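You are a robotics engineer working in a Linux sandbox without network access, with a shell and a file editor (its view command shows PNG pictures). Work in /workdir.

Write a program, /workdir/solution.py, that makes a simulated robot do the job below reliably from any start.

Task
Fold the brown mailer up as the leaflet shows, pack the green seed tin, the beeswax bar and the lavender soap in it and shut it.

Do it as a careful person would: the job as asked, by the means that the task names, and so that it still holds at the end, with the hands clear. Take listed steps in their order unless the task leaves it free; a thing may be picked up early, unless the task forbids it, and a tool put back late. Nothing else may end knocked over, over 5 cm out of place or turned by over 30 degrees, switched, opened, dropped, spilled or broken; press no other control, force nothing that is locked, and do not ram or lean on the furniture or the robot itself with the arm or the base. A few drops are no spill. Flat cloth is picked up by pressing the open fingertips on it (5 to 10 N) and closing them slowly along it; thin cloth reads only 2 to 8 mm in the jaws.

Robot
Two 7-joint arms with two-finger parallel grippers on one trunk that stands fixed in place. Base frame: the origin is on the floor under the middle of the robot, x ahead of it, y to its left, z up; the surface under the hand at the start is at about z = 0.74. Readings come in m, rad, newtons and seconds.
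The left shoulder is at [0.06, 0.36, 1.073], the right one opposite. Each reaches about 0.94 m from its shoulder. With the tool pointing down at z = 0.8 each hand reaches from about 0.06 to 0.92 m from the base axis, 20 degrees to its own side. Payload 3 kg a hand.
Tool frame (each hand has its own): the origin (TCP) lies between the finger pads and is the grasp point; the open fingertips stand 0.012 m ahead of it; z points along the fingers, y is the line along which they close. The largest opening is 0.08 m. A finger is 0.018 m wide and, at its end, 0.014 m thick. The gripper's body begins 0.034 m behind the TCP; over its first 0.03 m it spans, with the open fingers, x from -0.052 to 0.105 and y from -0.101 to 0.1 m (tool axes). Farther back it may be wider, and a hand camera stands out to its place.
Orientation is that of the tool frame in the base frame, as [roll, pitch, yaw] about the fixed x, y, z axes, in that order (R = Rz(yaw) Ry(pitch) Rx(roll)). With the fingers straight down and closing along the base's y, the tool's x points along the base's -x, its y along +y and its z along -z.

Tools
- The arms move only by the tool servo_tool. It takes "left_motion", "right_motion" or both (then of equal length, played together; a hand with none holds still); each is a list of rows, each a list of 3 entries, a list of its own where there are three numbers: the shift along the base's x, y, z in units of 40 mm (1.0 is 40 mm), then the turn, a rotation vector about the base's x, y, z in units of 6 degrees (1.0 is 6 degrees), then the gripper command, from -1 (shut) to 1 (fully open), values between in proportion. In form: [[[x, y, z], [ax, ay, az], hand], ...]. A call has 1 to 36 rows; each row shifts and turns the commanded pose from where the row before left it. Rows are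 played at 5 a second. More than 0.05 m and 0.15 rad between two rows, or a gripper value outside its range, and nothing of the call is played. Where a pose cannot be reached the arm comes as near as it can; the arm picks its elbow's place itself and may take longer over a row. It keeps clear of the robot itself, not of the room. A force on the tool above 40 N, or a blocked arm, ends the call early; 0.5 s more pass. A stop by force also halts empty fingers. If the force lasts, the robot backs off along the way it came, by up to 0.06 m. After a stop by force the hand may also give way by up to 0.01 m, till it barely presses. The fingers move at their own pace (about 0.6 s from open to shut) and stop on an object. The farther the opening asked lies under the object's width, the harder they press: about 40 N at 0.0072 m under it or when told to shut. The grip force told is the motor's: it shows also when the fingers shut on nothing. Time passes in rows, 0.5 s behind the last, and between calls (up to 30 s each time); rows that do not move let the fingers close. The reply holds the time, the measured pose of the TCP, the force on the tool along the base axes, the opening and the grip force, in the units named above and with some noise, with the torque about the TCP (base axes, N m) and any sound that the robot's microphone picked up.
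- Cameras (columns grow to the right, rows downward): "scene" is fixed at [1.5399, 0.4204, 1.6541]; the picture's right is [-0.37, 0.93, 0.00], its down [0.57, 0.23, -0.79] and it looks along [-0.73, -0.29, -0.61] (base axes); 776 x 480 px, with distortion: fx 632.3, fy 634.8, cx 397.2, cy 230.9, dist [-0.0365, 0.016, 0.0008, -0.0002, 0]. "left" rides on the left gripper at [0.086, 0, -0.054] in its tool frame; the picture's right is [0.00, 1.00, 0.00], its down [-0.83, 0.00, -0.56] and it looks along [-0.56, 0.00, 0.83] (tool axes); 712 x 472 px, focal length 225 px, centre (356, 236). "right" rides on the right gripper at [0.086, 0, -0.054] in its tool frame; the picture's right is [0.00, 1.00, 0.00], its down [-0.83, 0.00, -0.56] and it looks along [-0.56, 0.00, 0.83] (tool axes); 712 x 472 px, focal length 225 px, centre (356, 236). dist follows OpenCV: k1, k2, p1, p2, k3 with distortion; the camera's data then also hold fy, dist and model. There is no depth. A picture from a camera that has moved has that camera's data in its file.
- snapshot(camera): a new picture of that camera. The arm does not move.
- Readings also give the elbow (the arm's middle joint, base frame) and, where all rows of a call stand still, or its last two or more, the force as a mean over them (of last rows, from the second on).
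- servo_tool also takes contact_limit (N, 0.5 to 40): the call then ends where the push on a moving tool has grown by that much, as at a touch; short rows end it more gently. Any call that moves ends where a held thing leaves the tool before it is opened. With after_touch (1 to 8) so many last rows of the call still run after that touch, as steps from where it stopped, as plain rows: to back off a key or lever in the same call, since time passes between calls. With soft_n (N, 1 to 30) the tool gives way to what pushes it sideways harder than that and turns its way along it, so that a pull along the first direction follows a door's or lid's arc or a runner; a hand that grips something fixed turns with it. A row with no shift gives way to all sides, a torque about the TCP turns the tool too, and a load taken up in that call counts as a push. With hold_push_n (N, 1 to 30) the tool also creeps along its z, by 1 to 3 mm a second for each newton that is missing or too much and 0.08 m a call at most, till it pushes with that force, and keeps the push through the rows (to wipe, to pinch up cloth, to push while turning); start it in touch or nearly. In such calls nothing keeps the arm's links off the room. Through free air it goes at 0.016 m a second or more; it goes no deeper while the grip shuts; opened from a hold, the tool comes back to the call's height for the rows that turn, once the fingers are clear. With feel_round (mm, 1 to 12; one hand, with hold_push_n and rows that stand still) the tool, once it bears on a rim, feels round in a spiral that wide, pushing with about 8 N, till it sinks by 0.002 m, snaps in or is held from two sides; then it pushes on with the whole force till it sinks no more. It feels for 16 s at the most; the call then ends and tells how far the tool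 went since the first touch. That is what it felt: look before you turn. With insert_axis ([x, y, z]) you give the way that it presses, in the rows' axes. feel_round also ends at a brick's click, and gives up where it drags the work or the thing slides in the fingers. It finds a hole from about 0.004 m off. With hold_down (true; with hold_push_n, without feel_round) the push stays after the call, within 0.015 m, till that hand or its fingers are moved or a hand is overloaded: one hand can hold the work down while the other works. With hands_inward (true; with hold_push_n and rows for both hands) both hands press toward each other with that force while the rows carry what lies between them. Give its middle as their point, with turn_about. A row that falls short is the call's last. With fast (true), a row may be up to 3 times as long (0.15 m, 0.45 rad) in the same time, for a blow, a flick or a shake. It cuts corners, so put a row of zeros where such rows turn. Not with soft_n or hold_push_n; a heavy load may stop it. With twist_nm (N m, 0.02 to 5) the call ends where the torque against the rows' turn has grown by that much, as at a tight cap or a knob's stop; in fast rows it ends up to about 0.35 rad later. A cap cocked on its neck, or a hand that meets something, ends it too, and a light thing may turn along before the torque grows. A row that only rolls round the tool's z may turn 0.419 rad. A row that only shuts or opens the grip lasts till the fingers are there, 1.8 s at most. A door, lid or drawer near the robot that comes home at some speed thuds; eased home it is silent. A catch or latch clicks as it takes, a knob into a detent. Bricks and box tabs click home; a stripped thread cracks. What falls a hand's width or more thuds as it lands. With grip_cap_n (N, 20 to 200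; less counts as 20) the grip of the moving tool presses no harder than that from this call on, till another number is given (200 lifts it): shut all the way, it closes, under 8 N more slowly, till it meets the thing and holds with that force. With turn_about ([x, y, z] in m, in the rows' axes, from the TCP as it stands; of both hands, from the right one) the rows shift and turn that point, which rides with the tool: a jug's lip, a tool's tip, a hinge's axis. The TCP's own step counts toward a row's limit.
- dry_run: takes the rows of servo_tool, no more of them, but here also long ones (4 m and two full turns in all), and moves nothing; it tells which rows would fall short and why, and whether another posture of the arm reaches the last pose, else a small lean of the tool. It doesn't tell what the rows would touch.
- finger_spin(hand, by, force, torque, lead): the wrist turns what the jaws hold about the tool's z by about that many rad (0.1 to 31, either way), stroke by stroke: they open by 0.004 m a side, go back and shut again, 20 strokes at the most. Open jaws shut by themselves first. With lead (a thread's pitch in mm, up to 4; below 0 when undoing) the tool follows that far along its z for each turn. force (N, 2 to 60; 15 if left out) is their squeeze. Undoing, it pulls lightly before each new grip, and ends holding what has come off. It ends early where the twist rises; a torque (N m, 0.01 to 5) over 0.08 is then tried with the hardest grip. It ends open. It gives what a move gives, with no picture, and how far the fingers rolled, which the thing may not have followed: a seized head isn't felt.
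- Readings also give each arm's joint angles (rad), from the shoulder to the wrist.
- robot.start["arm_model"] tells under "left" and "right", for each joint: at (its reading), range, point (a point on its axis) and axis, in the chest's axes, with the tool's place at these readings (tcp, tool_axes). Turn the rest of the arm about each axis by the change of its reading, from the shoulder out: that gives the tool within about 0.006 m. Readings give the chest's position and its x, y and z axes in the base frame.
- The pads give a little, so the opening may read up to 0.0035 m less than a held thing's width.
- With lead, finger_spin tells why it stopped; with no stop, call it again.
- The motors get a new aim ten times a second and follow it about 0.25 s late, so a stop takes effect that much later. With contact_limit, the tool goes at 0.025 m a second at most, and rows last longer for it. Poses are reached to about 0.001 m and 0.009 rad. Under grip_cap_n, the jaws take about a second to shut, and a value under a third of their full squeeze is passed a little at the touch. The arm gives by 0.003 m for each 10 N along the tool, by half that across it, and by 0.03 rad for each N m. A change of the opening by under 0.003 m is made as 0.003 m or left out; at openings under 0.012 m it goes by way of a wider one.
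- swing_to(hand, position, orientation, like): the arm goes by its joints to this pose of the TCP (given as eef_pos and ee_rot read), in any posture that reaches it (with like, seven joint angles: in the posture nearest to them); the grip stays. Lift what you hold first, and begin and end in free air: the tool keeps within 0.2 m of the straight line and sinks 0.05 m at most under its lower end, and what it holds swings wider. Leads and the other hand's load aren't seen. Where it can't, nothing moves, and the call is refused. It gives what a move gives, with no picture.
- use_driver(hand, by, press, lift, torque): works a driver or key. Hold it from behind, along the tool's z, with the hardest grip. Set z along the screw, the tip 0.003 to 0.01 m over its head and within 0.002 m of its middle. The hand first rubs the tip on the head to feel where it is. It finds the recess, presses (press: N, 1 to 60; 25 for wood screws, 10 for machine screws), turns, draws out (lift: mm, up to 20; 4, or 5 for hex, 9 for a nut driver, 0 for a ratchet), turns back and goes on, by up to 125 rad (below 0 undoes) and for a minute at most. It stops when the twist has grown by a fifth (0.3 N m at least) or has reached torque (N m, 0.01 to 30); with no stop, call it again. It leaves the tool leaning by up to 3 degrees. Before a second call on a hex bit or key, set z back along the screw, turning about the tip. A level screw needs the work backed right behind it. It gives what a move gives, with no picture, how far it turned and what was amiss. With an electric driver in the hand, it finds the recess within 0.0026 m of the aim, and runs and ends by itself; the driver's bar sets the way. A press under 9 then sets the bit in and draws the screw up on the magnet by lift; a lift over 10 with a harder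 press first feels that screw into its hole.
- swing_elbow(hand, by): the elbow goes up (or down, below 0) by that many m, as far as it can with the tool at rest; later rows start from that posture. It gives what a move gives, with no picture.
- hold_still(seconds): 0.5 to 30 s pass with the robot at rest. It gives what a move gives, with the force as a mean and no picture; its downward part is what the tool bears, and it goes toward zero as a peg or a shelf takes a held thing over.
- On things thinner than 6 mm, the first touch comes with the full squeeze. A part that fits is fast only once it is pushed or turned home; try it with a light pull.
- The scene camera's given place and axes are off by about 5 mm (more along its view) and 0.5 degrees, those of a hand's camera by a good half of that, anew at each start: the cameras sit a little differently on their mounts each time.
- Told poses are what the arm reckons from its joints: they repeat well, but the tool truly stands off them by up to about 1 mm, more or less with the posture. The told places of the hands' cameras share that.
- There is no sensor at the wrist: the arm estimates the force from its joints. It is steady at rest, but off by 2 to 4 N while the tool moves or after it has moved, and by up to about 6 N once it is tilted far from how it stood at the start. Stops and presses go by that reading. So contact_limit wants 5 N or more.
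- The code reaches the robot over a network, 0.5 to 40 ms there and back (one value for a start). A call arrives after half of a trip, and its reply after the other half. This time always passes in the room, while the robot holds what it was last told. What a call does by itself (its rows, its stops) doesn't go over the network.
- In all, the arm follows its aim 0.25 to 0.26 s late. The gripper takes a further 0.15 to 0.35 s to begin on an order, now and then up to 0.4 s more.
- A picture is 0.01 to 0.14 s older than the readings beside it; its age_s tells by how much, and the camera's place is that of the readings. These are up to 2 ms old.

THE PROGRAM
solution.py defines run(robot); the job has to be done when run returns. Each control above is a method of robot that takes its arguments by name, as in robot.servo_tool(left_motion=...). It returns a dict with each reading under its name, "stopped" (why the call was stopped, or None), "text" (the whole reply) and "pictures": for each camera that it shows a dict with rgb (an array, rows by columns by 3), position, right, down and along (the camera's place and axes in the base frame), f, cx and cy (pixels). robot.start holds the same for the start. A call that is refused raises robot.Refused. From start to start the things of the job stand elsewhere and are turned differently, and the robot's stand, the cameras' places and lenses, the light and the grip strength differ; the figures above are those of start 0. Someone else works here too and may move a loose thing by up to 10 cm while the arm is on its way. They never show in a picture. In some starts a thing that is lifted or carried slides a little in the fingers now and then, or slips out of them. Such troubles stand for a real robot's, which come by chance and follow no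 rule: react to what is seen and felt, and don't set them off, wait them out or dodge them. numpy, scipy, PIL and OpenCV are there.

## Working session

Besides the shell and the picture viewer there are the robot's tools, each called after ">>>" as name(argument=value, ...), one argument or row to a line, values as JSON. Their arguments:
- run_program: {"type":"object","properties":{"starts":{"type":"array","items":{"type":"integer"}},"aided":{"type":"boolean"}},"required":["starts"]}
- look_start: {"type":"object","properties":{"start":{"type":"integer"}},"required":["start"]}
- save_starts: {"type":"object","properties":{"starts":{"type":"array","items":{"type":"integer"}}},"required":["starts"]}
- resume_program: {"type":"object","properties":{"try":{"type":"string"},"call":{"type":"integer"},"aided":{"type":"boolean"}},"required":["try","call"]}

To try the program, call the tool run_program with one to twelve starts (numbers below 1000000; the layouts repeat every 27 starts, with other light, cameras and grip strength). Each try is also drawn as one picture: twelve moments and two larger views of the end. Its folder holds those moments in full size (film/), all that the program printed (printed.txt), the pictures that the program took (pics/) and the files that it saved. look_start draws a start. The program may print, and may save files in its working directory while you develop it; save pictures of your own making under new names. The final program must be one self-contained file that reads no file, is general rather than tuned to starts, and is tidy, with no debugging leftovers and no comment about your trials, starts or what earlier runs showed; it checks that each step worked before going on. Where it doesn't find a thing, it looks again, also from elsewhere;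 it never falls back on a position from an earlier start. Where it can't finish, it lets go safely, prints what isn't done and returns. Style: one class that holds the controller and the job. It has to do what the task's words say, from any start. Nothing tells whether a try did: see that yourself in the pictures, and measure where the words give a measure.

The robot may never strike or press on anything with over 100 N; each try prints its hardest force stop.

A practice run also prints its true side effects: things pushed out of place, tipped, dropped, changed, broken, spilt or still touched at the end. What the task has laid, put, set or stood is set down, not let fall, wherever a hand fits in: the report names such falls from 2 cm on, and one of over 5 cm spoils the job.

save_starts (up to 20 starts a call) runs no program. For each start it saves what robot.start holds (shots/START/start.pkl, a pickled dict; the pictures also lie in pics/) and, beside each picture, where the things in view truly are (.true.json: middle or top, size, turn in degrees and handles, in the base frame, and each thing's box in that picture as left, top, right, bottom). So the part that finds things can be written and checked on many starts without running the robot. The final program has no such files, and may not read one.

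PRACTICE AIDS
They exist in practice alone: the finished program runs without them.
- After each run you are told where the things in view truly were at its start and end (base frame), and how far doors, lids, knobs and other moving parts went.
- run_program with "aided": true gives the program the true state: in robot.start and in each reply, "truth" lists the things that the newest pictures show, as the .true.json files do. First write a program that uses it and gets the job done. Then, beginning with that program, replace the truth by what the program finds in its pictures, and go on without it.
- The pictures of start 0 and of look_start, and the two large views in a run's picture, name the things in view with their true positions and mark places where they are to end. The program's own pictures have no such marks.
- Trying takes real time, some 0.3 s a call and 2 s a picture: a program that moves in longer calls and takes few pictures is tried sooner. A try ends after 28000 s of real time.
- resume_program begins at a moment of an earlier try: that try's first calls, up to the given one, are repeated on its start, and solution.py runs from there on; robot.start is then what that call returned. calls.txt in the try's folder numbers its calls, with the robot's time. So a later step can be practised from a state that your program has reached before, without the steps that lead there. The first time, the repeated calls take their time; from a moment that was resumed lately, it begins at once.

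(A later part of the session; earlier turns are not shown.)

View /workdir/pics/l.png

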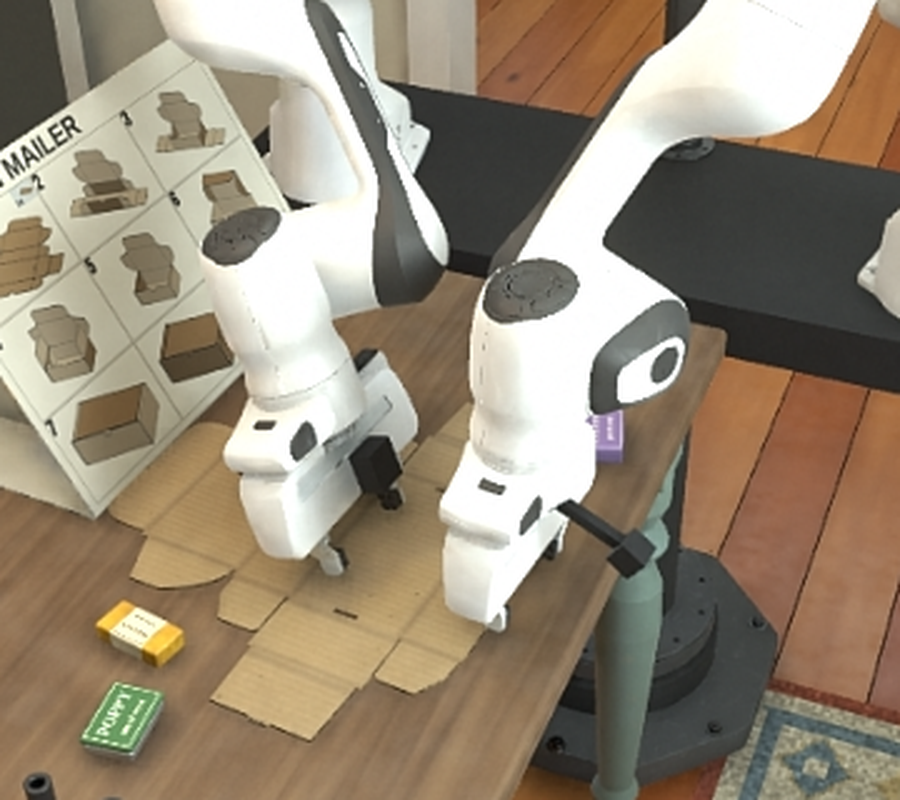

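```bash
cd /workdir; cat > lib.py <<'E'
import numpy as np, json, time, builtins
from scipy.spatial.transform import Rotation as Rot
from PIL import Image
np.set_printoptions(precision=4,suppress=True,linewidth=200)
def log(*a):
    with open('log.txt','a') as f: builtins.print(*a,file=f)
def rv(v): return Rot.from_rotvec(v).as_matrix()
def Rz(a): return rv([0,0,a])
def unit(v): v=np.asarray(v,float); return v/np.linalg.norm(v)
def frame(z,x):
    z=unit(z); x=unit(np.asarray(x,float)-z*np.dot(x,z)); return np.column_stack([x,np.cross(z,x),z])
rad=np.radians
sin=lambda d:np.sin(rad(d))
cos=lambda d:np.cos(rad(d))
class X:
    def __init__(s,robot):
        s.r=robot; s.T={}; s.g={}; s.cmd={}; s.n=0; s.take(robot.start); s.n=0
        for h in('left','right'):
            s.g[h]=float(np.clip(s.last[h+'_finger_gap']/0.04-1,-1,1)) if s.last[h+'_grip_force']<3 else -1
            s.sync(h)
        s.c,s.B=s.box() if s.T else (None,None)
    def sync(s,h): s.cmd[h]=(s.pos(h),s.rot(h))
    def take(s,o):
        if 'left_eef_pos' in o: s.last=o; 
        s.n+=1
        for t in o.get('truth',[]) or []: s.T[t['name']]=t
        for l in o.get('text','').split('\n'):
            if 'sound' in l or 'microph' in l or 'heard' in l: log('  SOUND',s.n,l)
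        return o
    def pos(s,h): return np.array(s.last[h+'_eef_pos'])
    def rot(s,h): return Rot.from_euler('xyz',s.last[h+'_ee_rot']).as_matrix()
    def rows(s,h,way,step,turn):
        p,R=s.cmd[h]; out=[]
        for w in way:
            q,Q=np.asarray(w[0],float),w[1]; g=w[2] if len(w)>2 else s.g[h]; s.g[h]=g
            v=Rot.from_matrix(Q@R.T).as_rotvec()
            n=int(max(1,np.ceil(np.linalg.norm(q-p)/step),np.ceil(np.linalg.norm(v)/turn)))
            out+=[[((q-p)/n/0.04).tolist(),(np.degrees(v)/n/6).tolist(),g]]*n
            p,R=q,Q
        s.cmd[h]=(p,R)
        return out
    def go(s,left=None,right=None,step=0.03,turn=0.12,**kw):
        M={h:s.rows(h,w,step,turn) for h,w in(('left',left),('right',right)) if w}
        n=max(map(len,M.values()))
        for h in M: M[h]+=[[[0,0,0],[0,0,0],s.g[h]]]*(n-len(M[h]))
        for i in range(0,n,36):
            o=s.take(s.r.servo_tool(**{h+'_motion':M[h][i:i+36] for h in M},**kw))
            if o['stopped']:
                log('  stopped:',s.n,o['stopped'][:150])
                for h in M: s.sync(h)
                break
        for h in M:
            e=np.linalg.norm(s.pos(h)-s.cmd[h][0])
            if e>0.006: log('  short',s.n,h,(s.pos(h)-s.cmd[h][0])*1000, [l for l in o['text'].split('\n') if ':' not in l or 'reach' in l or 'short' in l or 'note' in l])
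        return o
    def mv(s,h,*way,**kw): return s.go(**{h:list(way)},**kw)
    def grip(s,h,g): return s.mv(h,(*s.cmd[h],g))
    def snap(s,c): return s.take(s.r.snapshot(camera=c))['pictures'][c]
    def box(s):
        m=s.T['brown mailer']; return np.array([*m['centre'][:2],0.74]),Rz(rad(m['yaw']))
    def P(s,a,b,z): return s.c+s.B@np.array([a,b,z])/1000
    def loc(s,p): return np.round(s.B.T@(np.asarray(p)-s.c)*1000,1)
    def angles(s,tag=''):
        ab=lambda n:''.join(w[0] for w in n.split()[2:]) if len(n.split())>3 else n.split()[2]
        m=s.T['brown mailer']
        log('   ',tag,m['centre'],m['yaw'],m['tilt'],' '.join(f"{ab(n)}={t['now']:.0f}" for n,t in sorted(s.T.items()) if 'now' in t and n.startswith('brown') and abs(t['now'])>0.6))
    def st(s,h,tag=''):
        log(s.n,tag,h[0],s.loc(s.pos(h)),'cmd',s.loc(s.cmd[h][0]),'F',np.round(s.B.T@s.last[h+'_wrist_force'],1),'gap',s.last[h+'_finger_gap'],'t',s.last['clock'])
E
cat > solution.py <<'E'
import sys,os
sys.path.insert(0,'/workdir')
from lib import *
def run(robot):
    x=X(robot); P=x.P; B=x.B
    def ori(tilt,side):
        t=rad(tilt); return B@frame([0,-side*np.sin(t),-np.cos(t)],[0,side,0])
    RH=ori(20,1); RL=ori(0,-1)
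    x.go(right=[([0.55,-0.12,1.05],x.rot('right')),(P(0,38,120),RH),(P(0,38,30),RH)],left=[(P(0,-125,150),RL),(P(0,-125,30),RL)])
    x.st('right');x.st('left')
    x.go(right=[(P(0,38,5),RH)],contact_limit=8); x.st('right','press')
    x.go(right=[(x.cmd['right'][0]-[0,0,0.005],RH)],step=0.002); x.st('right','press')
    x.go(left=[(P(0,-125,5),RL)],contact_limit=6); x.st('left','table');x.st('right')
    z=x.loc(x.pos('left'))[2]
    x.go(left=[(P(0,-114,z),RL)],contact_limit=6); x.st('left','edge'); x.angles()
    y0=x.loc(x.pos('left'))[1]
    for a,d in((0,1.5),(3,2),(6,2),(10,2),(20,2),(30,2),(45,1),(60,0)):
        x.go(left=[(P(0,y0+d+57*(1-cos(a)),z+57*sin(a)),RL)],step=0.003); x.st('left',a); x.angles()
    x.snap('scene'); x.angles('snap');x.st('right')
    x.go(left=[(P(0,-130,70),RL)]); x.angles()
    x.take(robot.hold_still(seconds=5)); x.angles()
    x.snap('scene'); x.angles('snap')
E
cat > last.sh <<'E'
#!/bin/bash
d=$(ls -d /workdir/runs/* | sort -V | tail -1); echo $d; cat $d/log.txt | cut -c1-${1:-200}
E
chmod +x last.sh
```

```text
(no output)
```

>>> run_program(
  starts=[0],
  aided=true,
)

```text
start 0: the program ran to its end; ended at 25 s after 17 calls; force stops 0; side effects: swap box is still touched; picture: runs/005_start0/film.png
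truly, at the start (base frame, m): brown mailer middle [0.638, -0.013, 0.741], turned 174.0 degrees; green seed tin middle [0.896, -0.129, 0.748], turned -173.0 degrees; brown mailer inside top [0.637, -0.017, 0.743], turned 174.0 degrees; beeswax bar middle [0.81, -0.166, 0.748], turned -101.0 degrees; lavender soap middle [0.43, 0.097, 0.749], turned -162.0 degrees; mailer leaflet middle [0.482, -0.362, 0.873], turned 177.0 degrees; brown mailer right front ear middle [0.533, 0.077, 0.741], turned to -0.0 degrees (shut 90.0, open 0.0); brown mailer right wall top middle [0.483, 0.002, 0.741], turned to -0.0 degrees (shut 90.0, open 0.0); brown mailer right outer wall middle [0.516, -0.001, 0.741], turned to -0.0 degrees (shut 90.0, open 0.0); brown mailer right inner wall middle [0.452, 0.006, 0.741], turned to -0.0 degrees (shut 90.0, open 0.0); brown mailer front wall middle [0.645, 0.067, 0.741], turned to 0.0 degrees (shut 90.0, open 0.0); brown mailer right lid wing middle [0.519, -0.162, 0.741], turned to 0.0 degrees (shut 90.0, open 0.0); brown mailer tuck flap middle [0.615, -0.246, 0.741], turned to -0.0 degrees (shut 90.0, open 0.0); brown mailer lid middle [0.622, -0.171, 0.741], turned to -0.0 degrees (shut 90.0, open 0.0); brown mailer right back ear middle [0.518, -0.08, 0.741], turned to 0.0 degrees (shut 90.0, open 0.0); brown mailer back wall middle [0.63, -0.093, 0.741], turned to -0.0 degrees (shut 90.0, open 0.0)
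truly, at the end (base frame, m): brown mailer middle [0.638, -0.019, 0.741], turned 174.0 degrees; green seed tin middle [0.896, -0.129, 0.748], turned -173.0 degrees; brown mailer inside top [0.637, -0.023, 0.743], turned 174.0 degrees; beeswax bar middle [0.81, -0.166, 0.748], turned -101.0 degrees; lavender soap middle [0.43, 0.097, 0.749], turned -162.0 degrees; brown mailer back wall middle [0.63, -0.099, 0.741], turned to -0.0 degrees (shut 90.0, open 0.0); brown mailer front wall middle [0.646, 0.061, 0.742], turned to 0.4 degrees (shut 90.0, open 0.0); brown mailer left back ear middle [0.742, -0.108, 0.742], turned to 0.0 degrees (shut 90.0, open 0.0); brown mailer right back ear middle [0.518, -0.086, 0.742], turned to 0.0 degrees (shut 90.0, open 0.0); brown mailer left outer wall middle [0.76, -0.031, 0.742], turned to 0.0 degrees (shut 90.0, open 0.0); brown mailer lid middle [0.622, -0.177, 0.742], turned to 0.0 degrees (shut 90.0, open 0.0); brown mailer right outer wall middle [0.516, -0.007, 0.742], turned to 0.0 degrees (shut 90.0, open 0.0); brown mailer right front ear middle [0.534, 0.071, 0.742], turned to 0.0 degrees (shut 90.0, open 0.0); brown mailer left front ear middle [0.757, 0.049, 0.742], turned to 0.0 degrees (shut 90.0, open 0.0); brown mailer left wall top middle [0.792, -0.034, 0.742], turned to 0.0 degrees (shut 90.0, open 0.0); brown mailer right wall top middle [0.484, -0.004, 0.742], turned to -0.0 degrees (shut 90.0, open 0.0)
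truly, parts that move: brown mailer right front ear turns from 90 (shut) to 0 (open) degrees: -0 at the start, -0 to -0 on the way, 0 at the end; brown mailer right wall top turns from 90 (shut) to 0 (open) degrees: -0 at the start, -0 to -0 on the way, -0 at the end; brown mailer right outer wall turns from 90 (shut) to 0 (open) degrees: -0 at the start, -0 to -0 on the way, 0 at the end; brown mailer right inner wall turns from 90 (shut) to 0 (open) degrees: -0 at the start, -0 to -0 on the way, -0 at the end; brown mailer front wall turns from 90 (shut) to 0 (open) degrees: 0 at the start, 0 to 0.5 on the way, 0.4 at the end; brown mailer right lid wing turns from 90 (shut) to 0 (open) degrees: 0 at the start, 0 to 0 on the way, 0 at the end; brown mailer tuck flap turns from 90 (shut) to 0 (open) degrees: -0 at the start, -0 to -0 on the way, -0 at the end; brown mailer lid turns from 90 (shut) to 0 (open) degrees: -0 at the start, -0 to -0 on the way, 0 at the end
```

```bash
cd /workdir; ./last.sh
```

```text
/workdir/runs/005_start0
1  r [-0.5 38.1 30.2] cmd [-0. 38. 30.] F [0.3 0.5 1.7] gap 0.0799 t 4.7
1  l [  -0.2 -124.9   29.7] cmd [  -0. -125.   30.] F [ 0.1 -1.   1.2] gap 0.0799 t 4.7
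  stopped: 2 stopped in row 1 (right hand): the force on the tool changed by as much as was asked; the commanded pose now lies on the row's line, as far along as t
2 press r [-0.8 38.5 17.7] cmd [-0.8 38.5 17.7] F [0.7 1.7 2. ] gap 0.0799 t 6.2
3 press r [-0.8 38.4 17.4] cmd [-0.8 38.5 12.7] F [ 4.3  3.3 11.7] gap 0.0799 t 7.3
  stopped: 4 stopped in row 1 (left hand): the force on the tool changed by as much as was asked; the commanded pose now lies on the row's line, as far along as th
4 table l [  -0.6 -125.2   13.1] cmd [  -0.6 -125.2   13.1] F [ 0.8 -0.1  1.8] gap 0.0799 t 8.9
4  r [-0.8 38.5 17.6] cmd [-0.8 38.5 12.7] F [0.4 1.9 2.2] gap 0.0799 t 8.9
5 edge l [   0.4 -115.    13.3] cmd [   0.  -114.    13.1] F [-0.5 -2.4  0.9] gap 0.0799 t 9.8
     [0.637, -0.017, 0.742] 175.0 0 
6 0 l [  -0.2 -113.9   13.3] cmd [   0.  -113.5   13.1] F [-0.6 -2.5  0.2] gap 0.0799 t 10.6
     [0.638, -0.018, 0.742] 174.0 0 
7 3 l [   0.  -113.1   15.3] cmd [   0.  -112.9   16.1] F [ 1.2 -1.5 -0.7] gap 0.0799 t 11.5
     [0.637, -0.019, 0.742] 174.0 1 
8 6 l [  -0.2 -112.8   18.7] cmd [  -0.  -112.7   19.1] F [ 0.6 -0.3 -0.2] gap 0.0799 t 12.2
     [0.638, -0.019, 0.742] 174.0 0 
9 10 l [  -0.2 -112.4   23. ] cmd [   0.  -112.1   23. ] F [-0.3 -0.1  0.5] gap 0.0799 t 13.1
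     [0.638, -0.019, 0.741] 174.0 0 
10 20 l [   0.5 -109.3   32.2] cmd [   0.  -109.6   32.6] F [1.3 0.4 0.1] gap 0.0799 t 14.4
     [0.638, -0.019, 0.741] 174.0 0 
11 30 l [  -0.2 -105.5   41.8] cmd [   0.  -105.4   41.6] F [ 0.5 -0.3 -0.4] gap 0.0799 t 15.7
     [0.638, -0.019, 0.741] 174.0 0 
12 45 l [ -0.3 -96.9  53.6] cmd [ -0.  -97.3  53.4] F [-0.3 -0.2  1. ] gap 0.0799 t 17.2
     [0.638, -0.019, 0.741] 174.0 0 
13 60 l [  0.6 -87.2  63. ] cmd [  0.  -86.5  62.5] F [-0.5  0.   1.4] gap 0.0799 t 18.8
     [0.638, -0.019, 0.741] 174.0 0 
    snap [0.638, -0.019, 0.741] 174.0 0 
14  r [-0.8 38.4 17.7] cmd [-0.8 38.5 12.7] F [0.6 1.4 1.6] gap 0.0799 t 18.8
     [0.638, -0.019, 0.741] 174.0 0 
     [0.638, -0.019, 0.741] 174.0 0 
    snap [0.638, -0.019, 0.741] 174.0 0 
```

```bash
cd /workdir; cat > solution.py <<'E'
import sys,os
sys.path.insert(0,'/workdir')
from lib import *
def run(robot):
    x=X(robot); P=x.P; B=x.B
    def ori(tilt,side):
        t=rad(tilt); return B@frame([0,-side*np.sin(t),-np.cos(t)],[0,side,0])
    RH=ori(15,1); RL=ori(0,-1)
    x.go(right=[([0.55,-0.12,1.05],x.rot('right')),(P(0,38,120),RH),(P(0,38,30),RH)],left=[(P(0,-125,150),RL),(P(0,-125,30),RL)])
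    x.go(right=[(P(0,38,5),RH)],contact_limit=8); x.st('right','press')
    x.go(right=[(x.cmd['right'][0]-[0,0,0.005],RH)],step=0.002); x.st('right','press')
    x.go(right=[x.cmd['right']]); x.st('right','zero')
    x.go(right=[x.cmd['right']]); x.st('right','zero')
    x.sync('right')
    o=x.go(right=[x.cmd['right']]*3,hold_push_n=25,hold_down=True); x.st('right','hold'); log(o['text'])
    x.go(left=[(P(0,-125,5),RL)],contact_limit=6); x.st('left','table');x.st('right')
    z=x.loc(x.pos('left'))[2]
    x.go(left=[(P(0,-114,z),RL)],contact_limit=6); x.st('left','edge'); x.angles()
    y0=x.loc(x.pos('left'))[1]
    x.sync('left')
    x.go(left=[(P(0,y0+d+57*(1-cos(a)),z+57*sin(a)),RL) for a,d in((0,2),(3,3),(6,3),(10,3),(20,2),(30,1))],step=0.002); x.st('left'); x.angles()
    x.snap('scene');x.st('right')
    for a,d in((45,0),(60,0)):
        x.sync('left')
        x.go(left=[(P(0,y0+d+57*(1-cos(a)),z+57*sin(a)),RL)],step=0.003); x.st('left',a); x.angles()
    x.snap('scene'); x.angles('snap');x.st('right')
    x.go(left=[(P(0,-130,70),RL)]); x.angles()
    x.take(robot.hold_still(seconds=5)); x.angles()
    x.snap('scene'); x.angles('snap')
E
```

```text
(no output)
```

>>> run_program(
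  starts=[0],
  aided=true,
)

```text
start 0: the program ran to its end; ended at 27 s after 16 calls; force stops 0; side effects: swap box is still touched; picture: runs/006_start0/film.png
truly, at the start (base frame, m): brown mailer middle [0.638, -0.013, 0.741], turned 174.0 degrees; green seed tin middle [0.896, -0.129, 0.748], turned -173.0 degrees; brown mailer inside top [0.637, -0.017, 0.743], turned 174.0 degrees; beeswax bar middle [0.81, -0.166, 0.748], turned -101.0 degrees; lavender soap middle [0.43, 0.097, 0.749], turned -162.0 degrees; mailer leaflet middle [0.482, -0.362, 0.873], turned 177.0 degrees; brown mailer right front ear middle [0.533, 0.077, 0.741], turned to -0.0 degrees (shut 90.0, open 0.0); brown mailer right wall top middle [0.483, 0.002, 0.741], turned to -0.0 degrees (shut 90.0, open 0.0); brown mailer right outer wall middle [0.516, -0.001, 0.741], turned to -0.0 degrees (shut 90.0, open 0.0); brown mailer right inner wall middle [0.452, 0.006, 0.741], turned to -0.0 degrees (shut 90.0, open 0.0); brown mailer front wall middle [0.645, 0.067, 0.741], turned to 0.0 degrees (shut 90.0, open 0.0); brown mailer right lid wing middle [0.519, -0.162, 0.741], turned to 0.0 degrees (shut 90.0, open 0.0); brown mailer tuck flap middle [0.615, -0.246, 0.741], turned to -0.0 degrees (shut 90.0, open 0.0); brown mailer lid middle [0.622, -0.171, 0.741], turned to -0.0 degrees (shut 90.0, open 0.0); brown mailer right back ear middle [0.518, -0.08, 0.741], turned to 0.0 degrees (shut 90.0, open 0.0); brown mailer back wall middle [0.63, -0.093, 0.741], turned to -0.0 degrees (shut 90.0, open 0.0)
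truly, at the end (base frame, m): brown mailer middle [0.639, -0.012, 0.741], turned 174.0 degrees; green seed tin middle [0.896, -0.129, 0.748], turned -173.0 degrees; brown mailer inside top [0.638, -0.016, 0.743], turned 174.0 degrees; beeswax bar middle [0.81, -0.166, 0.748], turned -101.0 degrees; lavender soap middle [0.43, 0.097, 0.749], turned -162.0 degrees; brown mailer back wall middle [0.631, -0.093, 0.742], turned to 0.0 degrees (shut 90.0, open 0.0); brown mailer front wall middle [0.647, 0.067, 0.742], turned to 0.8 degrees (shut 90.0, open 0.0); brown mailer left back ear middle [0.743, -0.102, 0.742], turned to 0.0 degrees (shut 90.0, open 0.0); brown mailer right back ear middle [0.519, -0.08, 0.742], turned to 0.0 degrees (shut 90.0, open 0.0); brown mailer lid middle [0.623, -0.171, 0.742], turned to -0.0 degrees (shut 90.0, open 0.0); brown mailer left outer wall middle [0.761, -0.024, 0.742], turned to 0.0 degrees (shut 90.0, open 0.0); brown mailer right outer wall middle [0.517, 0.0, 0.742], turned to 0.0 degrees (shut 90.0, open 0.0); brown mailer right front ear middle [0.535, 0.077, 0.742], turned to 0.0 degrees (shut 90.0, open 0.0); brown mailer left front ear middle [0.759, 0.055, 0.742], turned to -0.0 degrees (shut 90.0, open 0.0); brown mailer left wall top middle [0.793, -0.028, 0.742], turned to -0.0 degrees (shut 90.0, open 0.0); brown mailer left lid wing middle [0.726, -0.181, 0.742], turned to 0.0 degrees (shut 90.0, open 0.0)
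truly, parts that move: brown mailer right front ear turns from 90 (shut) to 0 (open) degrees: -0 at the start, -0 to -0 on the way, 0 at the end; brown mailer right wall top turns from 90 (shut) to 0 (open) degrees: -0 at the start, -0 to -0 on the way, -0 at the end; brown mailer right outer wall turns from 90 (shut) to 0 (open) degrees: -0 at the start, -0 to -0 on the way, 0 at the end; brown mailer right inner wall turns from 90 (shut) to 0 (open) degrees: -0 at the start, -0 to -0 on the way, -0 at the end; brown mailer front wall turns from 90 (shut) to 0 (open) degrees: 0 at the start, 0 to 0.8 on the way, 0.8 at the end; brown mailer right lid wing turns from 90 (shut) to 0 (open) degrees: 0 at the start, 0 to 0 on the way, 0 at the end; brown mailer tuck flap turns from 90 (shut) to 0 (open) degrees: -0 at the start, -0 to -0 on the way, -0 at the end; brown mailer lid turns from 90 (shut) to 0 (open) degrees: -0 at the start, -0 to -0 on the way, -0 at the end
```

```bash
cd /workdir; ./last.sh 300 | grep -v -e _ee -e torque -e joint -e elbow -e chest -e finger_gap -e grip_force
```

```text
/workdir/runs/006_start0
  stopped: 2 stopped in row 1 (right hand): the force on the tool changed by as much as was asked; the commanded pose now lies on the row's line, as far along as t
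2 press r [-0.7 37.8 17.4] cmd [-0.7 37.8 17.4] F [0.6 0.6 1.4] gap 0.0799 t 6.1
3 press r [-0.9 37.6 17.1] cmd [-0.7 37.8 12.4] F [1.2 0.3 9.9] gap 0.0799 t 7.2
4 zero r [-0.9 37.6 17. ] cmd [-0.7 37.8 12.4] F [ 1.5  1.1 10.6] gap 0.0799 t 7.9
5 zero r [-0.9 37.6 17. ] cmd [-0.7 37.8 12.4] F [ 1.4  1.1 10.5] gap 0.0799 t 8.7
6 hold r [-1.3 37.4 16.8] cmd [-0.9 37.6 17. ] F [ 7.5  6.2 23.5] gap 0.0799 t 9.8
clock: 9.8
left_wrist_force: [-0.5, 1.0, 0.7]
left_mean force: [-0.27, 1.01, 0.63]
right_wrist_force: [-8.1, -5.4, 23.5]
right_mean force: [-7.6, -5.06, 21.82]
right_still pressing with: 25
  stopped: 7 stopped in row 1 (left hand): the force on the tool changed by as much as was asked; the commanded pose now lies on the row's line, as far along as th
7 table l [   0.6 -125.3   13.4] cmd [   0.6 -125.3   13.4] F [1.  0.3 0.3] gap 0.0799 t 11.3
7  r [-1.4 37.4 16.8] cmd [-0.9 37.6 17. ] F [ 7.4  6.1 23.3] gap 0.0799 t 11.3
  stopped: 8 stopped in row 1 (left hand): the force on the tool changed by as much as was asked; the commanded pose now lies on the row's line, as far along as th
8 edge l [  -0.2 -119.4   13. ] cmd [  -0.2 -119.4   13. ] F [ 1.1 -0.8  1. ] gap 0.0799 t 12.5
     [0.638, -0.013, 0.741] 174.0 0 
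9  l [  -0.3 -110.8   41.8] cmd [  -0.  -110.8   41.9] F [ 0.7 -0.2  0.3] gap 0.0799 t 16.6
     [0.639, -0.013, 0.741] 174.0 0 fw=1
10  r [-1.6 37.2 16.8] cmd [-0.9 37.6 17. ] F [ 6.8  6.1 23.2] gap 0.0799 t 16.6
11 45 l [   0.3 -102.2   53.8] cmd [   0.  -102.7   53.7] F [-0.1  1.2  0.1] gap 0.0799 t 18.3
     [0.639, -0.012, 0.741] 174.0 0 fw=1
12 60 l [ -0.2 -91.3  62.8] cmd [  0.  -90.9  62.8] F [-0.2  0.5  1.4] gap 0.0799 t 19.8
     [0.639, -0.012, 0.741] 174.0 0 fw=1
    snap [0.639, -0.012, 0.741] 174.0 0 fw=1
13  r [-1.7 37.2 16.8] cmd [-0.9 37.6 17. ] F [ 6.5  5.8 23.1] gap 0.0799 t 19.8
     [0.639, -0.012, 0.741] 174.0 0 fw=1
     [0.639, -0.012, 0.741] 174.0 0 fw=1
    snap [0.639, -0.012, 0.741] 174.0 0 fw=1
```

```bash
cd /workdir; sed -i "s/{t\['now'\]:.0f}/{t['now']:.1f}/; s/abs(t\['now'\])>0.6/abs(t['now'])>0.15/" lib.py; cat > solution.py <<'E'
import sys,os
sys.path.insert(0,'/workdir')
from lib import *
def run(robot):
    x=X(robot); P=x.P; B=x.B
    def ori(tilt,side):
        t=rad(tilt); return B@frame([0,-side*np.sin(t),-np.cos(t)],[0,side,0])
    RL=ori(0,-1)
    def seq(R,xx,pts,tag):
        for y,z in pts:
            x.go(left=[(P(xx,y,z),R)]); x.st('left',tag); x.angles()
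    seq(RL,0,[(-121,13),(-119,13),(-118,13),(-117,13),(-116,13),(-116,14),(-116,15),(-116,16),(-116,17),(-116,19)],'side')
    x.go(left=[(P(0,-135,40),RL)])
    RP=B@frame([0,0,-1],[-1,0,0])
    x.go(left=[(P(40,-180,60),RL)])
    x.go(left=[(P(40,-180,60),RP),(P(40,-180,30),RP)])
    x.snap('right'); x.snap('scene')
E
```

```text
(no output)
```

>>> resume_program(
  try="006_start0",
  call=7,
  aided=true,
)

```text
start 0: the program ran to its end; ended at 24 s after 15 calls; force stops 0; side effects: swap box is still touched; picture: runs/007_start0/film.png
truly, at the start (base frame, m): brown mailer middle [0.638, -0.013, 0.741], turned 174.0 degrees; green seed tin middle [0.896, -0.129, 0.748], turned -173.0 degrees; brown mailer inside top [0.637, -0.017, 0.743], turned 174.0 degrees; beeswax bar middle [0.81, -0.166, 0.748], turned -101.0 degrees; lavender soap middle [0.43, 0.097, 0.749], turned -162.0 degrees; mailer leaflet middle [0.482, -0.362, 0.873], turned 177.0 degrees; brown mailer right front ear middle [0.533, 0.077, 0.741], turned to -0.0 degrees (shut 90.0, open 0.0); brown mailer right wall top middle [0.483, 0.002, 0.741], turned to -0.0 degrees (shut 90.0, open 0.0); brown mailer right outer wall middle [0.516, -0.001, 0.741], turned to -0.0 degrees (shut 90.0, open 0.0); brown mailer right inner wall middle [0.452, 0.006, 0.741], turned to -0.0 degrees (shut 90.0, open 0.0); brown mailer front wall middle [0.645, 0.067, 0.741], turned to 0.0 degrees (shut 90.0, open 0.0); brown mailer right lid wing middle [0.519, -0.162, 0.741], turned to 0.0 degrees (shut 90.0, open 0.0); brown mailer tuck flap middle [0.615, -0.246, 0.741], turned to -0.0 degrees (shut 90.0, open 0.0); brown mailer lid middle [0.622, -0.171, 0.741], turned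 to -0.0 degrees (shut 90.0, open 0.0); brown mailer right back ear middle [0.518, -0.08, 0.741], turned to 0.0 degrees (shut 90.0, open 0.0); brown mailer back wall middle [0.63, -0.093, 0.741], turned to -0.0 degrees (shut 90.0, open 0.0)
truly, at the end (base frame, m): brown mailer middle [0.639, -0.012, 0.741], turned 174.0 degrees; green seed tin middle [0.896, -0.129, 0.748], turned -173.0 degrees; brown mailer inside top [0.638, -0.016, 0.743], turned 174.0 degrees; beeswax bar middle [0.81, -0.166, 0.748], turned -101.0 degrees; lavender soap middle [0.43, 0.097, 0.749], turned -162.0 degrees; brown mailer back wall middle [0.631, -0.093, 0.742], turned to 0.0 degrees (shut 90.0, open 0.0); brown mailer front wall middle [0.647, 0.067, 0.742], turned to 0.7 degrees (shut 90.0, open 0.0); brown mailer left back ear middle [0.743, -0.102, 0.742], turned to 0.0 degrees (shut 90.0, open 0.0); brown mailer right back ear middle [0.519, -0.08, 0.742], turned to 0.0 degrees (shut 90.0, open 0.0); brown mailer lid middle [0.623, -0.171, 0.742], turned to -0.0 degrees (shut 90.0, open 0.0); brown mailer right front ear middle [0.535, 0.077, 0.742], turned to 0.0 degrees (shut 90.0, open 0.0); brown mailer left outer wall middle [0.761, -0.024, 0.742], turned to 0.0 degrees (shut 90.0, open 0.0); brown mailer right outer wall middle [0.517, 0.0, 0.742], turned to 0.0 degrees (shut 90.0, open 0.0); brown mailer left wall top middle [0.793, -0.028, 0.742], turned to -0.0 degrees (shut 90.0, open 0.0); brown mailer left lid wing middle [0.726, -0.181, 0.742], turned to 0.0 degrees (shut 90.0, open 0.0); brown mailer right lid wing middle [0.52, -0.161, 0.742], turned to 0.0 degrees (shut 90.0, open 0.0)
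truly, parts that move: brown mailer right front ear turns from 90 (shut) to 0 (open) degrees: -0 at the start, -0 to -0 on the way, 0 at the end; brown mailer right wall top turns from 90 (shut) to 0 (open) degrees: -0 at the start, -0 to -0 on the way, -0 at the end; brown mailer right outer wall turns from 90 (shut) to 0 (open) degrees: -0 at the start, -0 to -0 on the way, 0 at the end; brown mailer right inner wall turns from 90 (shut) to 0 (open) degrees: -0 at the start, -0 to -0 on the way, -0 at the end; brown mailer front wall turns from 90 (shut) to 0 (open) degrees: 0 at the start, 0 to 3.9 on the way, 0.7 at the end; brown mailer right lid wing turns from 90 (shut) to 0 (open) degrees: 0 at the start, 0 to 0 on the way, 0 at the end; brown mailer tuck flap turns from 90 (shut) to 0 (open) degrees: -0 at the start, -0 to -0 on the way, -0 at the end; brown mailer lid turns from 90 (shut) to 0 (open) degrees: -0 at the start, -0 to -0 on the way, -0 at the end
```

```bash
cd /workdir; ./last.sh; ls $(ls -d runs/* | sort -V | tail -1)/pics
```

```text
/workdir/runs/007_start0
1 side l [  -1.1 -121.8   13.1] cmd [   0. -121.   13.] F [ 0.5 -2.4  2.6] gap 0.0799 t 12.0
     [0.638, -0.013, 0.741] 174.0 0 
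2 side l [  -0.5 -119.5   13. ] cmd [   0. -119.   13.] F [-0.5 -2.5  2. ] gap 0.0799 t 12.7
     [0.638, -0.013, 0.741] 174.0 0 
3 side l [  -0.6 -119.4   13. ] cmd [  -0. -118.   13.] F [ 0.2 -3.3  2.8] gap 0.0799 t 13.4
     [0.638, -0.012, 0.741] 174.0 0 
4 side l [  -0.6 -119.3   13. ] cmd [  -0. -117.   13.] F [ 0.  -5.9  3. ] gap 0.0798 t 14.2
     [0.638, -0.012, 0.741] 174.0 0 
5 side l [  -0.6 -119.3   13. ] cmd [   0. -116.   13.] F [ 1.7 -7.6  3.8] gap 0.0798 t 14.9
     [0.638, -0.012, 0.741] 174.0 0 
6 side l [  -0.7 -119.3   13. ] cmd [   0. -116.   14.] F [ 0.8 -7.6  1.7] gap 0.0798 t 15.6
     [0.639, -0.012, 0.741] 174.0 0 
7 side l [  -0.7 -119.3   13.4] cmd [   0. -116.   15.] F [-0.3 -6.9  0.2] gap 0.0798 t 16.3
     [0.639, -0.012, 0.741] 174.0 0 fw=0.3
8 side l [  -0.6 -119.2   15. ] cmd [   0. -116.   16.] F [-0.5 -6.5  0.5] gap 0.0799 t 17.0
     [0.639, -0.012, 0.741] 174.0 0 fw=1.7
9 side l [  -0.6 -119.2   15.1] cmd [   0. -116.   17.] F [-1.1 -6.6  0. ] gap 0.0799 t 17.7
     [0.639, -0.013, 0.742] 174.0 0 fw=1.8
10 side l [  -0.7 -119.1   17.3] cmd [   0. -116.   19.] F [-1.3 -6.6  0.5] gap 0.0799 t 18.4
     [0.639, -0.013, 0.742] 174.0 0 fw=3.9
026_right.json
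026_right.png
027_scene.json
027_scene.png
```

```bash
cd /workdir; cat > solution.py <<'E'
import sys,os
sys.path.insert(0,'/workdir')
from lib import *
def run(robot):
    x=X(robot); P=x.P; B=x.B
    def ori(tilt,side):
        t=rad(tilt); return B@frame([0,-side*np.sin(t),-np.cos(t)],[0,side,0])
    RL=ori(0,-1)
    x.go(left=[(P(0,-114,13),RL)]*2,step=0.003); x.st('left'); x.angles()
    x.go(left=[(P(0,-114+57*(1-cos(a)),13+57*sin(a)),RL) for a in(2,4,6,8,10,13,16,20,25)]); x.st('left'); x.angles()
    def tip(a,r,t):
        R=ori(t,-1)
        c=P(0,-51.5-r*cos(a)-1.5*sin(a),1.5+r*sin(a)-1.5*cos(a))
        return (c-R@np.array([-0.010,0,0.012]),R)
    x.go(left=[tip(35,57,0),tip(45,55,0)],step=0.004); x.st('left'); x.angles()
    x.go(left=[(P(0,-130,45),RL)],step=0.01); x.angles('released')
    x.take(robot.hold_still(seconds=3)); x.angles()
    x.snap('scene')
E
```

```text
(no output)
```

>>> resume_program(
  try="006_start0",
  call=7,
  aided=true,
)

```text
start 0: the program ran to its end; ended at 21 s after 6 calls; force stops 0; side effects: swap box is still touched; picture: runs/008_start0/film.png
truly, at the start (base frame, m): brown mailer middle [0.638, -0.013, 0.741], turned 174.0 degrees; green seed tin middle [0.896, -0.129, 0.748], turned -173.0 degrees; brown mailer inside top [0.637, -0.017, 0.743], turned 174.0 degrees; beeswax bar middle [0.81, -0.166, 0.748], turned -101.0 degrees; lavender soap middle [0.43, 0.097, 0.749], turned -162.0 degrees; mailer leaflet middle [0.482, -0.362, 0.873], turned 177.0 degrees; brown mailer right front ear middle [0.533, 0.077, 0.741], turned to -0.0 degrees (shut 90.0, open 0.0); brown mailer right wall top middle [0.483, 0.002, 0.741], turned to -0.0 degrees (shut 90.0, open 0.0); brown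 mailer right outer wall middle [0.516, -0.001, 0.741], turned to -0.0 degrees (shut 90.0, open 0.0); brown mailer right inner wall middle [0.452, 0.006, 0.741], turned to -0.0 degrees (shut 90.0, open 0.0); brown mailer front wall middle [0.645, 0.067, 0.741], turned to 0.0 degrees (shut 90.0, open 0.0); brown mailer right lid wing middle [0.519, -0.162, 0.741], turned to 0.0 degrees (shut 90.0, open 0.0); brown mailer tuck flap middle [0.615, -0.246, 0.741], turned to -0.0 degrees (shut 90.0, open 0.0); brown mailer lid middle [0.622, -0.171, 0.741], turned to -0.0 degrees (shut 90.0, open 0.0); brown mailer right back ear middle [0.518, -0.08, 0.741], turned to 0.0 degrees (shut 90.0, open 0.0); brown mailer back wall middle [0.63, -0.093, 0.741], turned to -0.0 degrees (shut 90.0, open 0.0)
truly, at the end (base frame, m): brown mailer middle [0.639, -0.013, 0.741], turned 174.0 degrees; green seed tin middle [0.896, -0.129, 0.748], turned -173.0 degrees; brown mailer inside top [0.638, -0.017, 0.743], turned 174.0 degrees; beeswax bar middle [0.81, -0.166, 0.748], turned -101.0 degrees; lavender soap middle [0.43, 0.097, 0.749], turned -162.0 degrees; brown mailer back wall middle [0.631, -0.093, 0.742], turned to 0.0 degrees (shut 90.0, open 0.0); brown mailer front wall middle [0.647, 0.067, 0.742], turned to 0.7 degrees (shut 90.0, open 0.0); brown mailer left back ear middle [0.743, -0.102, 0.742], turned to 0.0 degrees (shut 90.0, open 0.0); brown mailer right back ear middle [0.519, -0.08, 0.742], turned to 0.0 degrees (shut 90.0, open 0.0); brown mailer lid middle [0.623, -0.171, 0.742], turned to -0.0 degrees (shut 90.0, open 0.0); brown mailer left outer wall middle [0.761, -0.025, 0.742], turned to 0.0 degrees (shut 90.0, open 0.0); brown mailer right outer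 wall middle [0.517, 0.0, 0.742], turned to 0.0 degrees (shut 90.0, open 0.0); brown mailer right front ear middle [0.535, 0.077, 0.742], turned to 0.0 degrees (shut 90.0, open 0.0); brown mailer left front ear middle [0.759, 0.055, 0.742], turned to 0.0 degrees (shut 90.0, open 0.0); brown mailer left wall top middle [0.793, -0.028, 0.742], turned to -0.0 degrees (shut 90.0, open 0.0); brown mailer left lid wing middle [0.726, -0.182, 0.742], turned to 0.0 degrees (shut 90.0, open 0.0)
truly, parts that move: brown mailer right front ear turns from 90 (shut) to 0 (open) degrees: -0 at the start, -0 to -0 on the way, 0 at the end; brown mailer right wall top turns from 90 (shut) to 0 (open) degrees: -0 at the start, -0 to -0 on the way, -0 at the end; brown mailer right outer wall turns from 90 (shut) to 0 (open) degrees: -0 at the start, -0 to -0 on the way, 0 at the end; brown mailer right inner wall turns from 90 (shut) to 0 (open) degrees: -0 at the start, -0 to -0 on the way, -0 at the end; brown mailer front wall turns from 90 (shut) to 0 (open) degrees: 0 at the start, 0 to 0.7 on the way, 0.7 at the end; brown mailer right lid wing turns from 90 (shut) to 0 (open) degrees: 0 at the start, 0 to 0 on the way, 0 at the end; brown mailer tuck flap turns from 90 (shut) to 0 (open) degrees: -0 at the start, -0 to -0 on the way, -0 at the end; brown mailer lid turns from 90 (shut) to 0 (open) degrees: -0 at the start, -0 to -0 on the way, -0 at the end
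```

```bash
cd /workdir; ./last.sh
```

```text
/workdir/runs/008_start0
1  l [  -0.6 -119.1   13.2] cmd [   0. -114.   13.] F [  3.4 -11.5   3.6] gap 0.0799 t 12.8
     [0.638, -0.013, 0.741] 174.0 0 
2  l [  -0.9 -108.9   36.9] cmd [  -0.  -108.7   37.1] F [-0.5  0.6 -0.3] gap 0.0799 t 15.3
     [0.639, -0.013, 0.741] 174.0 0 fw=0.7
3  l [  -0.5 -101.4   50.6] cmd [   0.  -101.5   51.3] F [1.  0.  0.8] gap 0.0799 t 16.8
     [0.639, -0.013, 0.741] 174.0 0 fw=0.7
    released [0.639, -0.013, 0.741] 174.0 0 fw=0.7
     [0.639, -0.013, 0.741] 174.0 0 fw=0.7
```

View /workdir/runs/007_start0/pics/026_right.png

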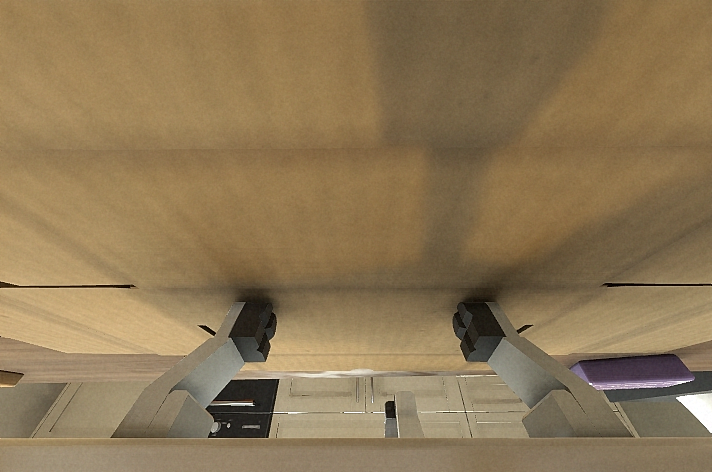

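```bash
cd /workdir; cat >> lib.py <<'E'
    def brief(s,h,*names):
        return f"{s.loc(s.pos(h))} F{np.round(s.B.T@s.last[h+'_wrist_force'],1)} "+' '.join(f"{s.T['brown mailer '+n]['now']:.1f}" for n in names)+f" c{s.loc(s.T['brown mailer']['centre'])[:2]}"
E
cat > solution.py <<'E'
import sys,os
sys.path.insert(0,'/workdir')
from lib import *
def run(robot):
    x=X(robot); P=x.P; B=x.B
    def ori(tilt,side):
        t=rad(tilt); return B@frame([0,-side*np.sin(t),-np.cos(t)],[0,side,0])
    for tilt,push,z0 in((0,5,13),(0,3,12),(-6,4,13)):
        RL=ori(tilt,-1); log('tilt',tilt,push,z0)
        x.go(left=[(P(0,-126,30),RL),(P(0,-126,z0),RL)],step=0.005)
        x.go(left=[(P(0,-119.3+push,z0),RL)]*2,step=0.003); log(x.brief('left','front wall'))
        for a in(2,4,6,9,12,15,19,24,30):
            x.go(left=[(P(0,-119.3+push+57*(1-cos(a)),z0+57*sin(a)),RL)]); log(a,x.brief('left','front wall'))
            if a>5 and x.T['brown mailer front wall']['now']<1.5: break
        x.go(left=[(P(0,-130,30),RL)],step=0.01); x.angles('released')
        if x.T['brown mailer front wall']['now']>3: break
E
```

```text
(no output)
```

>>> resume_program(
  try="006_start0",
  call=7,
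  aided=true,
)

```text
start 0: the program ran to its end; ended at 36 s after 26 calls; force stops 1, the hardest at 40 N; side effects: swap box is still touched; picture: runs/009_start0/film.png
truly, at the start (base frame, m): brown mailer middle [0.638, -0.013, 0.741], turned 174.0 degrees; green seed tin middle [0.896, -0.129, 0.748], turned -173.0 degrees; brown mailer inside top [0.637, -0.017, 0.743], turned 174.0 degrees; beeswax bar middle [0.81, -0.166, 0.748], turned -101.0 degrees; lavender soap middle [0.43, 0.097, 0.749], turned -162.0 degrees; mailer leaflet middle [0.482, -0.362, 0.873], turned 177.0 degrees; brown mailer right front ear middle [0.533, 0.077, 0.741], turned to -0.0 degrees (shut 90.0, open 0.0); brown mailer right wall top middle [0.483, 0.002, 0.741], turned to -0.0 degrees (shut 90.0, open 0.0); brown mailer right outer wall middle [0.516, -0.001, 0.741], turned to -0.0 degrees (shut 90.0, open 0.0); brown mailer right inner wall middle [0.452, 0.006, 0.741], turned to -0.0 degrees (shut 90.0, open 0.0); brown mailer front wall middle [0.645, 0.067, 0.741], turned to 0.0 degrees (shut 90.0, open 0.0); brown mailer right lid wing middle [0.519, -0.162, 0.741], turned to 0.0 degrees (shut 90.0, open 0.0); brown mailer tuck flap middle [0.615, -0.246, 0.741], turned to -0.0 degrees (shut 90.0, open 0.0); brown mailer lid middle [0.622, -0.171, 0.741], turned to -0.0 degrees (shut 90.0, open 0.0); brown mailer right back ear middle [0.518, -0.08, 0.741], turned to 0.0 degrees (shut 90.0, open 0.0); brown mailer back wall middle [0.63, -0.093, 0.741], turned to -0.0 degrees (shut 90.0, open 0.0)
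truly, at the end (base frame, m): brown mailer middle [0.639, -0.013, 0.741], turned 174.0 degrees; green seed tin middle [0.896, -0.129, 0.748], turned -173.0 degrees; brown mailer inside top [0.638, -0.017, 0.743], turned 174.0 degrees; beeswax bar middle [0.81, -0.166, 0.748], turned -101.0 degrees; lavender soap middle [0.43, 0.097, 0.749], turned -162.0 degrees; brown mailer back wall middle [0.631, -0.093, 0.742], turned to 0.0 degrees (shut 90.0, open 0.0); brown mailer front wall middle [0.647, 0.067, 0.742], turned to 0.1 degrees (shut 90.0, open 0.0); brown mailer left back ear middle [0.743, -0.102, 0.742], turned to 0.0 degrees (shut 90.0, open 0.0); brown mailer right back ear middle [0.519, -0.08, 0.742], turned to 0.0 degrees (shut 90.0, open 0.0); brown mailer lid middle [0.623, -0.171, 0.742], turned to -0.0 degrees (shut 90.0, open 0.0); brown mailer right front ear middle [0.535, 0.077, 0.742], turned to -0.0 degrees (shut 90.0, open 0.0); brown mailer left front ear middle [0.758, 0.055, 0.742], turned to 0.0 degrees (shut 90.0, open 0.0); brown mailer left outer wall middle [0.761, -0.025, 0.742], turned to 0.6 degrees (shut 90.0, open 0.0); brown mailer right outer wall middle [0.517, -0.001, 0.742], turned to 0.5 degrees (shut 90.0, open 0.0); brown mailer left wall top middle [0.793, -0.028, 0.742], turned to -0.0 degrees (shut 90.0, open 0.0); brown mailer left lid wing middle [0.726, -0.182, 0.742], turned to 0.0 degrees (shut 90.0, open 0.0)
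truly, parts that move: brown mailer right front ear turns from 90 (shut) to 0 (open) degrees: -0 at the start, -0 to -0 on the way, -0 at the end; brown mailer right wall top turns from 90 (shut) to 0 (open) degrees: -0 at the start, -0 to -0 on the way, -0 at the end; brown mailer right outer wall turns from 90 (shut) to 0 (open) degrees: -0 at the start, -0 to 0.5 on the way, 0.5 at the end; brown mailer right inner wall turns from 90 (shut) to 0 (open) degrees: -0 at the start, -0 to -0 on the way, -0 at the end; brown mailer front wall turns from 90 (shut) to 0 (open) degrees: 0 at the start, 0 to 7.3 on the way, 0.1 at the end; brown mailer right lid wing turns from 90 (shut) to 0 (open) degrees: 0 at the start, 0 to 0 on the way, 0 at the end; brown mailer tuck flap turns from 90 (shut) to 0 (open) degrees: -0 at the start, -0 to -0 on the way, -0 at the end; brown mailer lid turns from 90 (shut) to 0 (open) degrees: -0 at the start, -0 to -0 on the way, -0 at the end
```

```bash
cd /workdir; ./last.sh
```

```text
/workdir/runs/009_start0
tilt 0 5 13
[  -0.8 -119.1   13.2] F[ 2.5 -8.5  4. ] -0.0 c[-0.9 -1.1]
2 [  -0.8 -119.1   13.5] F[ 0.7 -8.   0.2] 0.3 c[-0.9 -1.1]
4 [  -0.7 -119.2   15.6] F[ 0.7 -7.9 -1.2] 2.5 c[-0.9 -1.1]
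6 [  -0.9 -118.8   16.7] F[ 0.4 -7.6 -1.2] 3.5 c[-1.  -0.1]
9 [  -0.9 -118.7   19.9] F[ 1.6 -9.3 -2. ] 4.8 c[-1.  -0.1]
12 [  -1.1 -113.7   24.1] F[ 0.3 -0.4  0.5] 0.7 c[-1.  -0.1]
    released [0.639, -0.013, 0.741] 174.0 0 fw=0.7
tilt 0 3 12
[  -1.1 -119.4   13.1] F[ 1.6 -6.6  4.5] 0.7 c[-1.  -0.1]
2 [  -1.1 -119.4   13.2] F[-0.1 -4.7  0.4] 0.7 c[-1.  -0.1]
4 [  -0.8 -119.3   14.3] F[-1.5 -4.4 -1.6] 1.7 c[-1.  -0.1]
6 [  -1.  -119.2   15.9] F[-0.4 -6.  -0.9] 3.4 c[-1.  -0.1]
9 [  -0.7 -118.9   19.3] F[-0.9 -6.2 -1.2] 4.2 c[-1.  -0.1]
12 [  -0.7 -115.    23.7] F[-0.4  1.   0.7] 0.9 c[-1.  -0.1]
    released [0.639, -0.012, 0.741] 174.0 0 fw=0.9
tilt -6 4 13
[  -1.3 -118.2   13.8] F[ 0.5 -7.4  5.9] 0.9 c[-0.9 -1.1]
2 [  -1.2 -118.2   13.8] F[-4.4 -5.5  0.9] 0.9 c[-0.9 -1.1]
4 [  -1.  -117.9   15.1] F[-2.7 -7.4  0. ] 2.1 c[-0.9 -1.1]
6 [  -1.1 -117.9   16.9] F[-2.6 -7.8  0.1] 3.9 c[-0.9 -1.1]
9 [  -1.  -117.6   20.6] F[-2.2 -7.2 -0.3] 6.1 c[-0.9 -1.1]
12 [  -1.1 -117.5   23.4] F[-0.6 -7.8 -1.2] 6.6 c[-1.  -0.1]
15 [  -1.2 -117.1   25.9] F[ 1.  -9.2 -1.6] 7.3 c[-1.  -0.1]
  stopped: 25 stopped in row 1 (right hand): the force on the tool passed its limit at 40 N (the readings are from after the stop); the commanded pose is now the me
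19 [  -1.4 -115.9   29.9] F[-0.1 -0.   0.8] 0.1 c[-1.  -0.1]
    released [0.639, -0.013, 0.741] 174.0 0 low=0.6 row=0.5
```

```bash
cd /workdir; cat > solution.py <<'E'
import sys,os
sys.path.insert(0,'/workdir')
from lib import *
def run(robot):
    x=X(robot); P=x.P; B=x.B
    def pose(t,gap,yin,zin,xx=40):
        R=B@frame([0,sin(t),-cos(t)],[1,0,0]) if 0 else B@frame([0,-sin(t),-cos(t)],[1,0,0])
        inward=B@np.array([0,cos(t),-sin(t)])
        th=0.014 if t>0 else 0
        c=P(xx,yin,zin)-inward*th*0+np.array([0,0,th*sin(t)])
        return (c-inward*gap/2000-R[:,2]*0.0122,R,gap/40-1)
    x.go(right=[([0.5,-0.25,1.12],x.rot('right'))],left=[pose(-2,80,-33,100),pose(-2,80,-33,12)])
    x.go(left=[pose(-2,80,-33,-3)],contact_limit=6); log(x.brief('left','front wall'),x.loc(pose(-2,80,-33,3)[0]))
    x.go(left=[pose(-2,80,-33,-3)],step=0.003); log(x.brief('left','front wall'),x.last['left_torque'])
    x.go(left=[pose(-2,72,-37,-3)]*3); log(x.brief('left','front wall'),x.last['left_finger_gap'],x.last['left_grip_force'])
    for t,g in((0,72),(3,72),(6,69),(10,69),(15,69),(20,66),(25,66),(30,63)):
        x.go(left=[pose(t,g,-37-(72-g)/2,-3)]); log(t,x.brief('left','front wall'),x.last['left_finger_gap'],x.last['left_grip_force'],x.T['brown mailer']['tilt'])
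    x.snap('left');x.snap('scene')
    x.go(left=[pose(30,80,-33,-1)]*3); x.angles('open')
    x.go(left=[pose(30,80,-40,30)]); x.angles('up')
E
```

```text
(no output)
```

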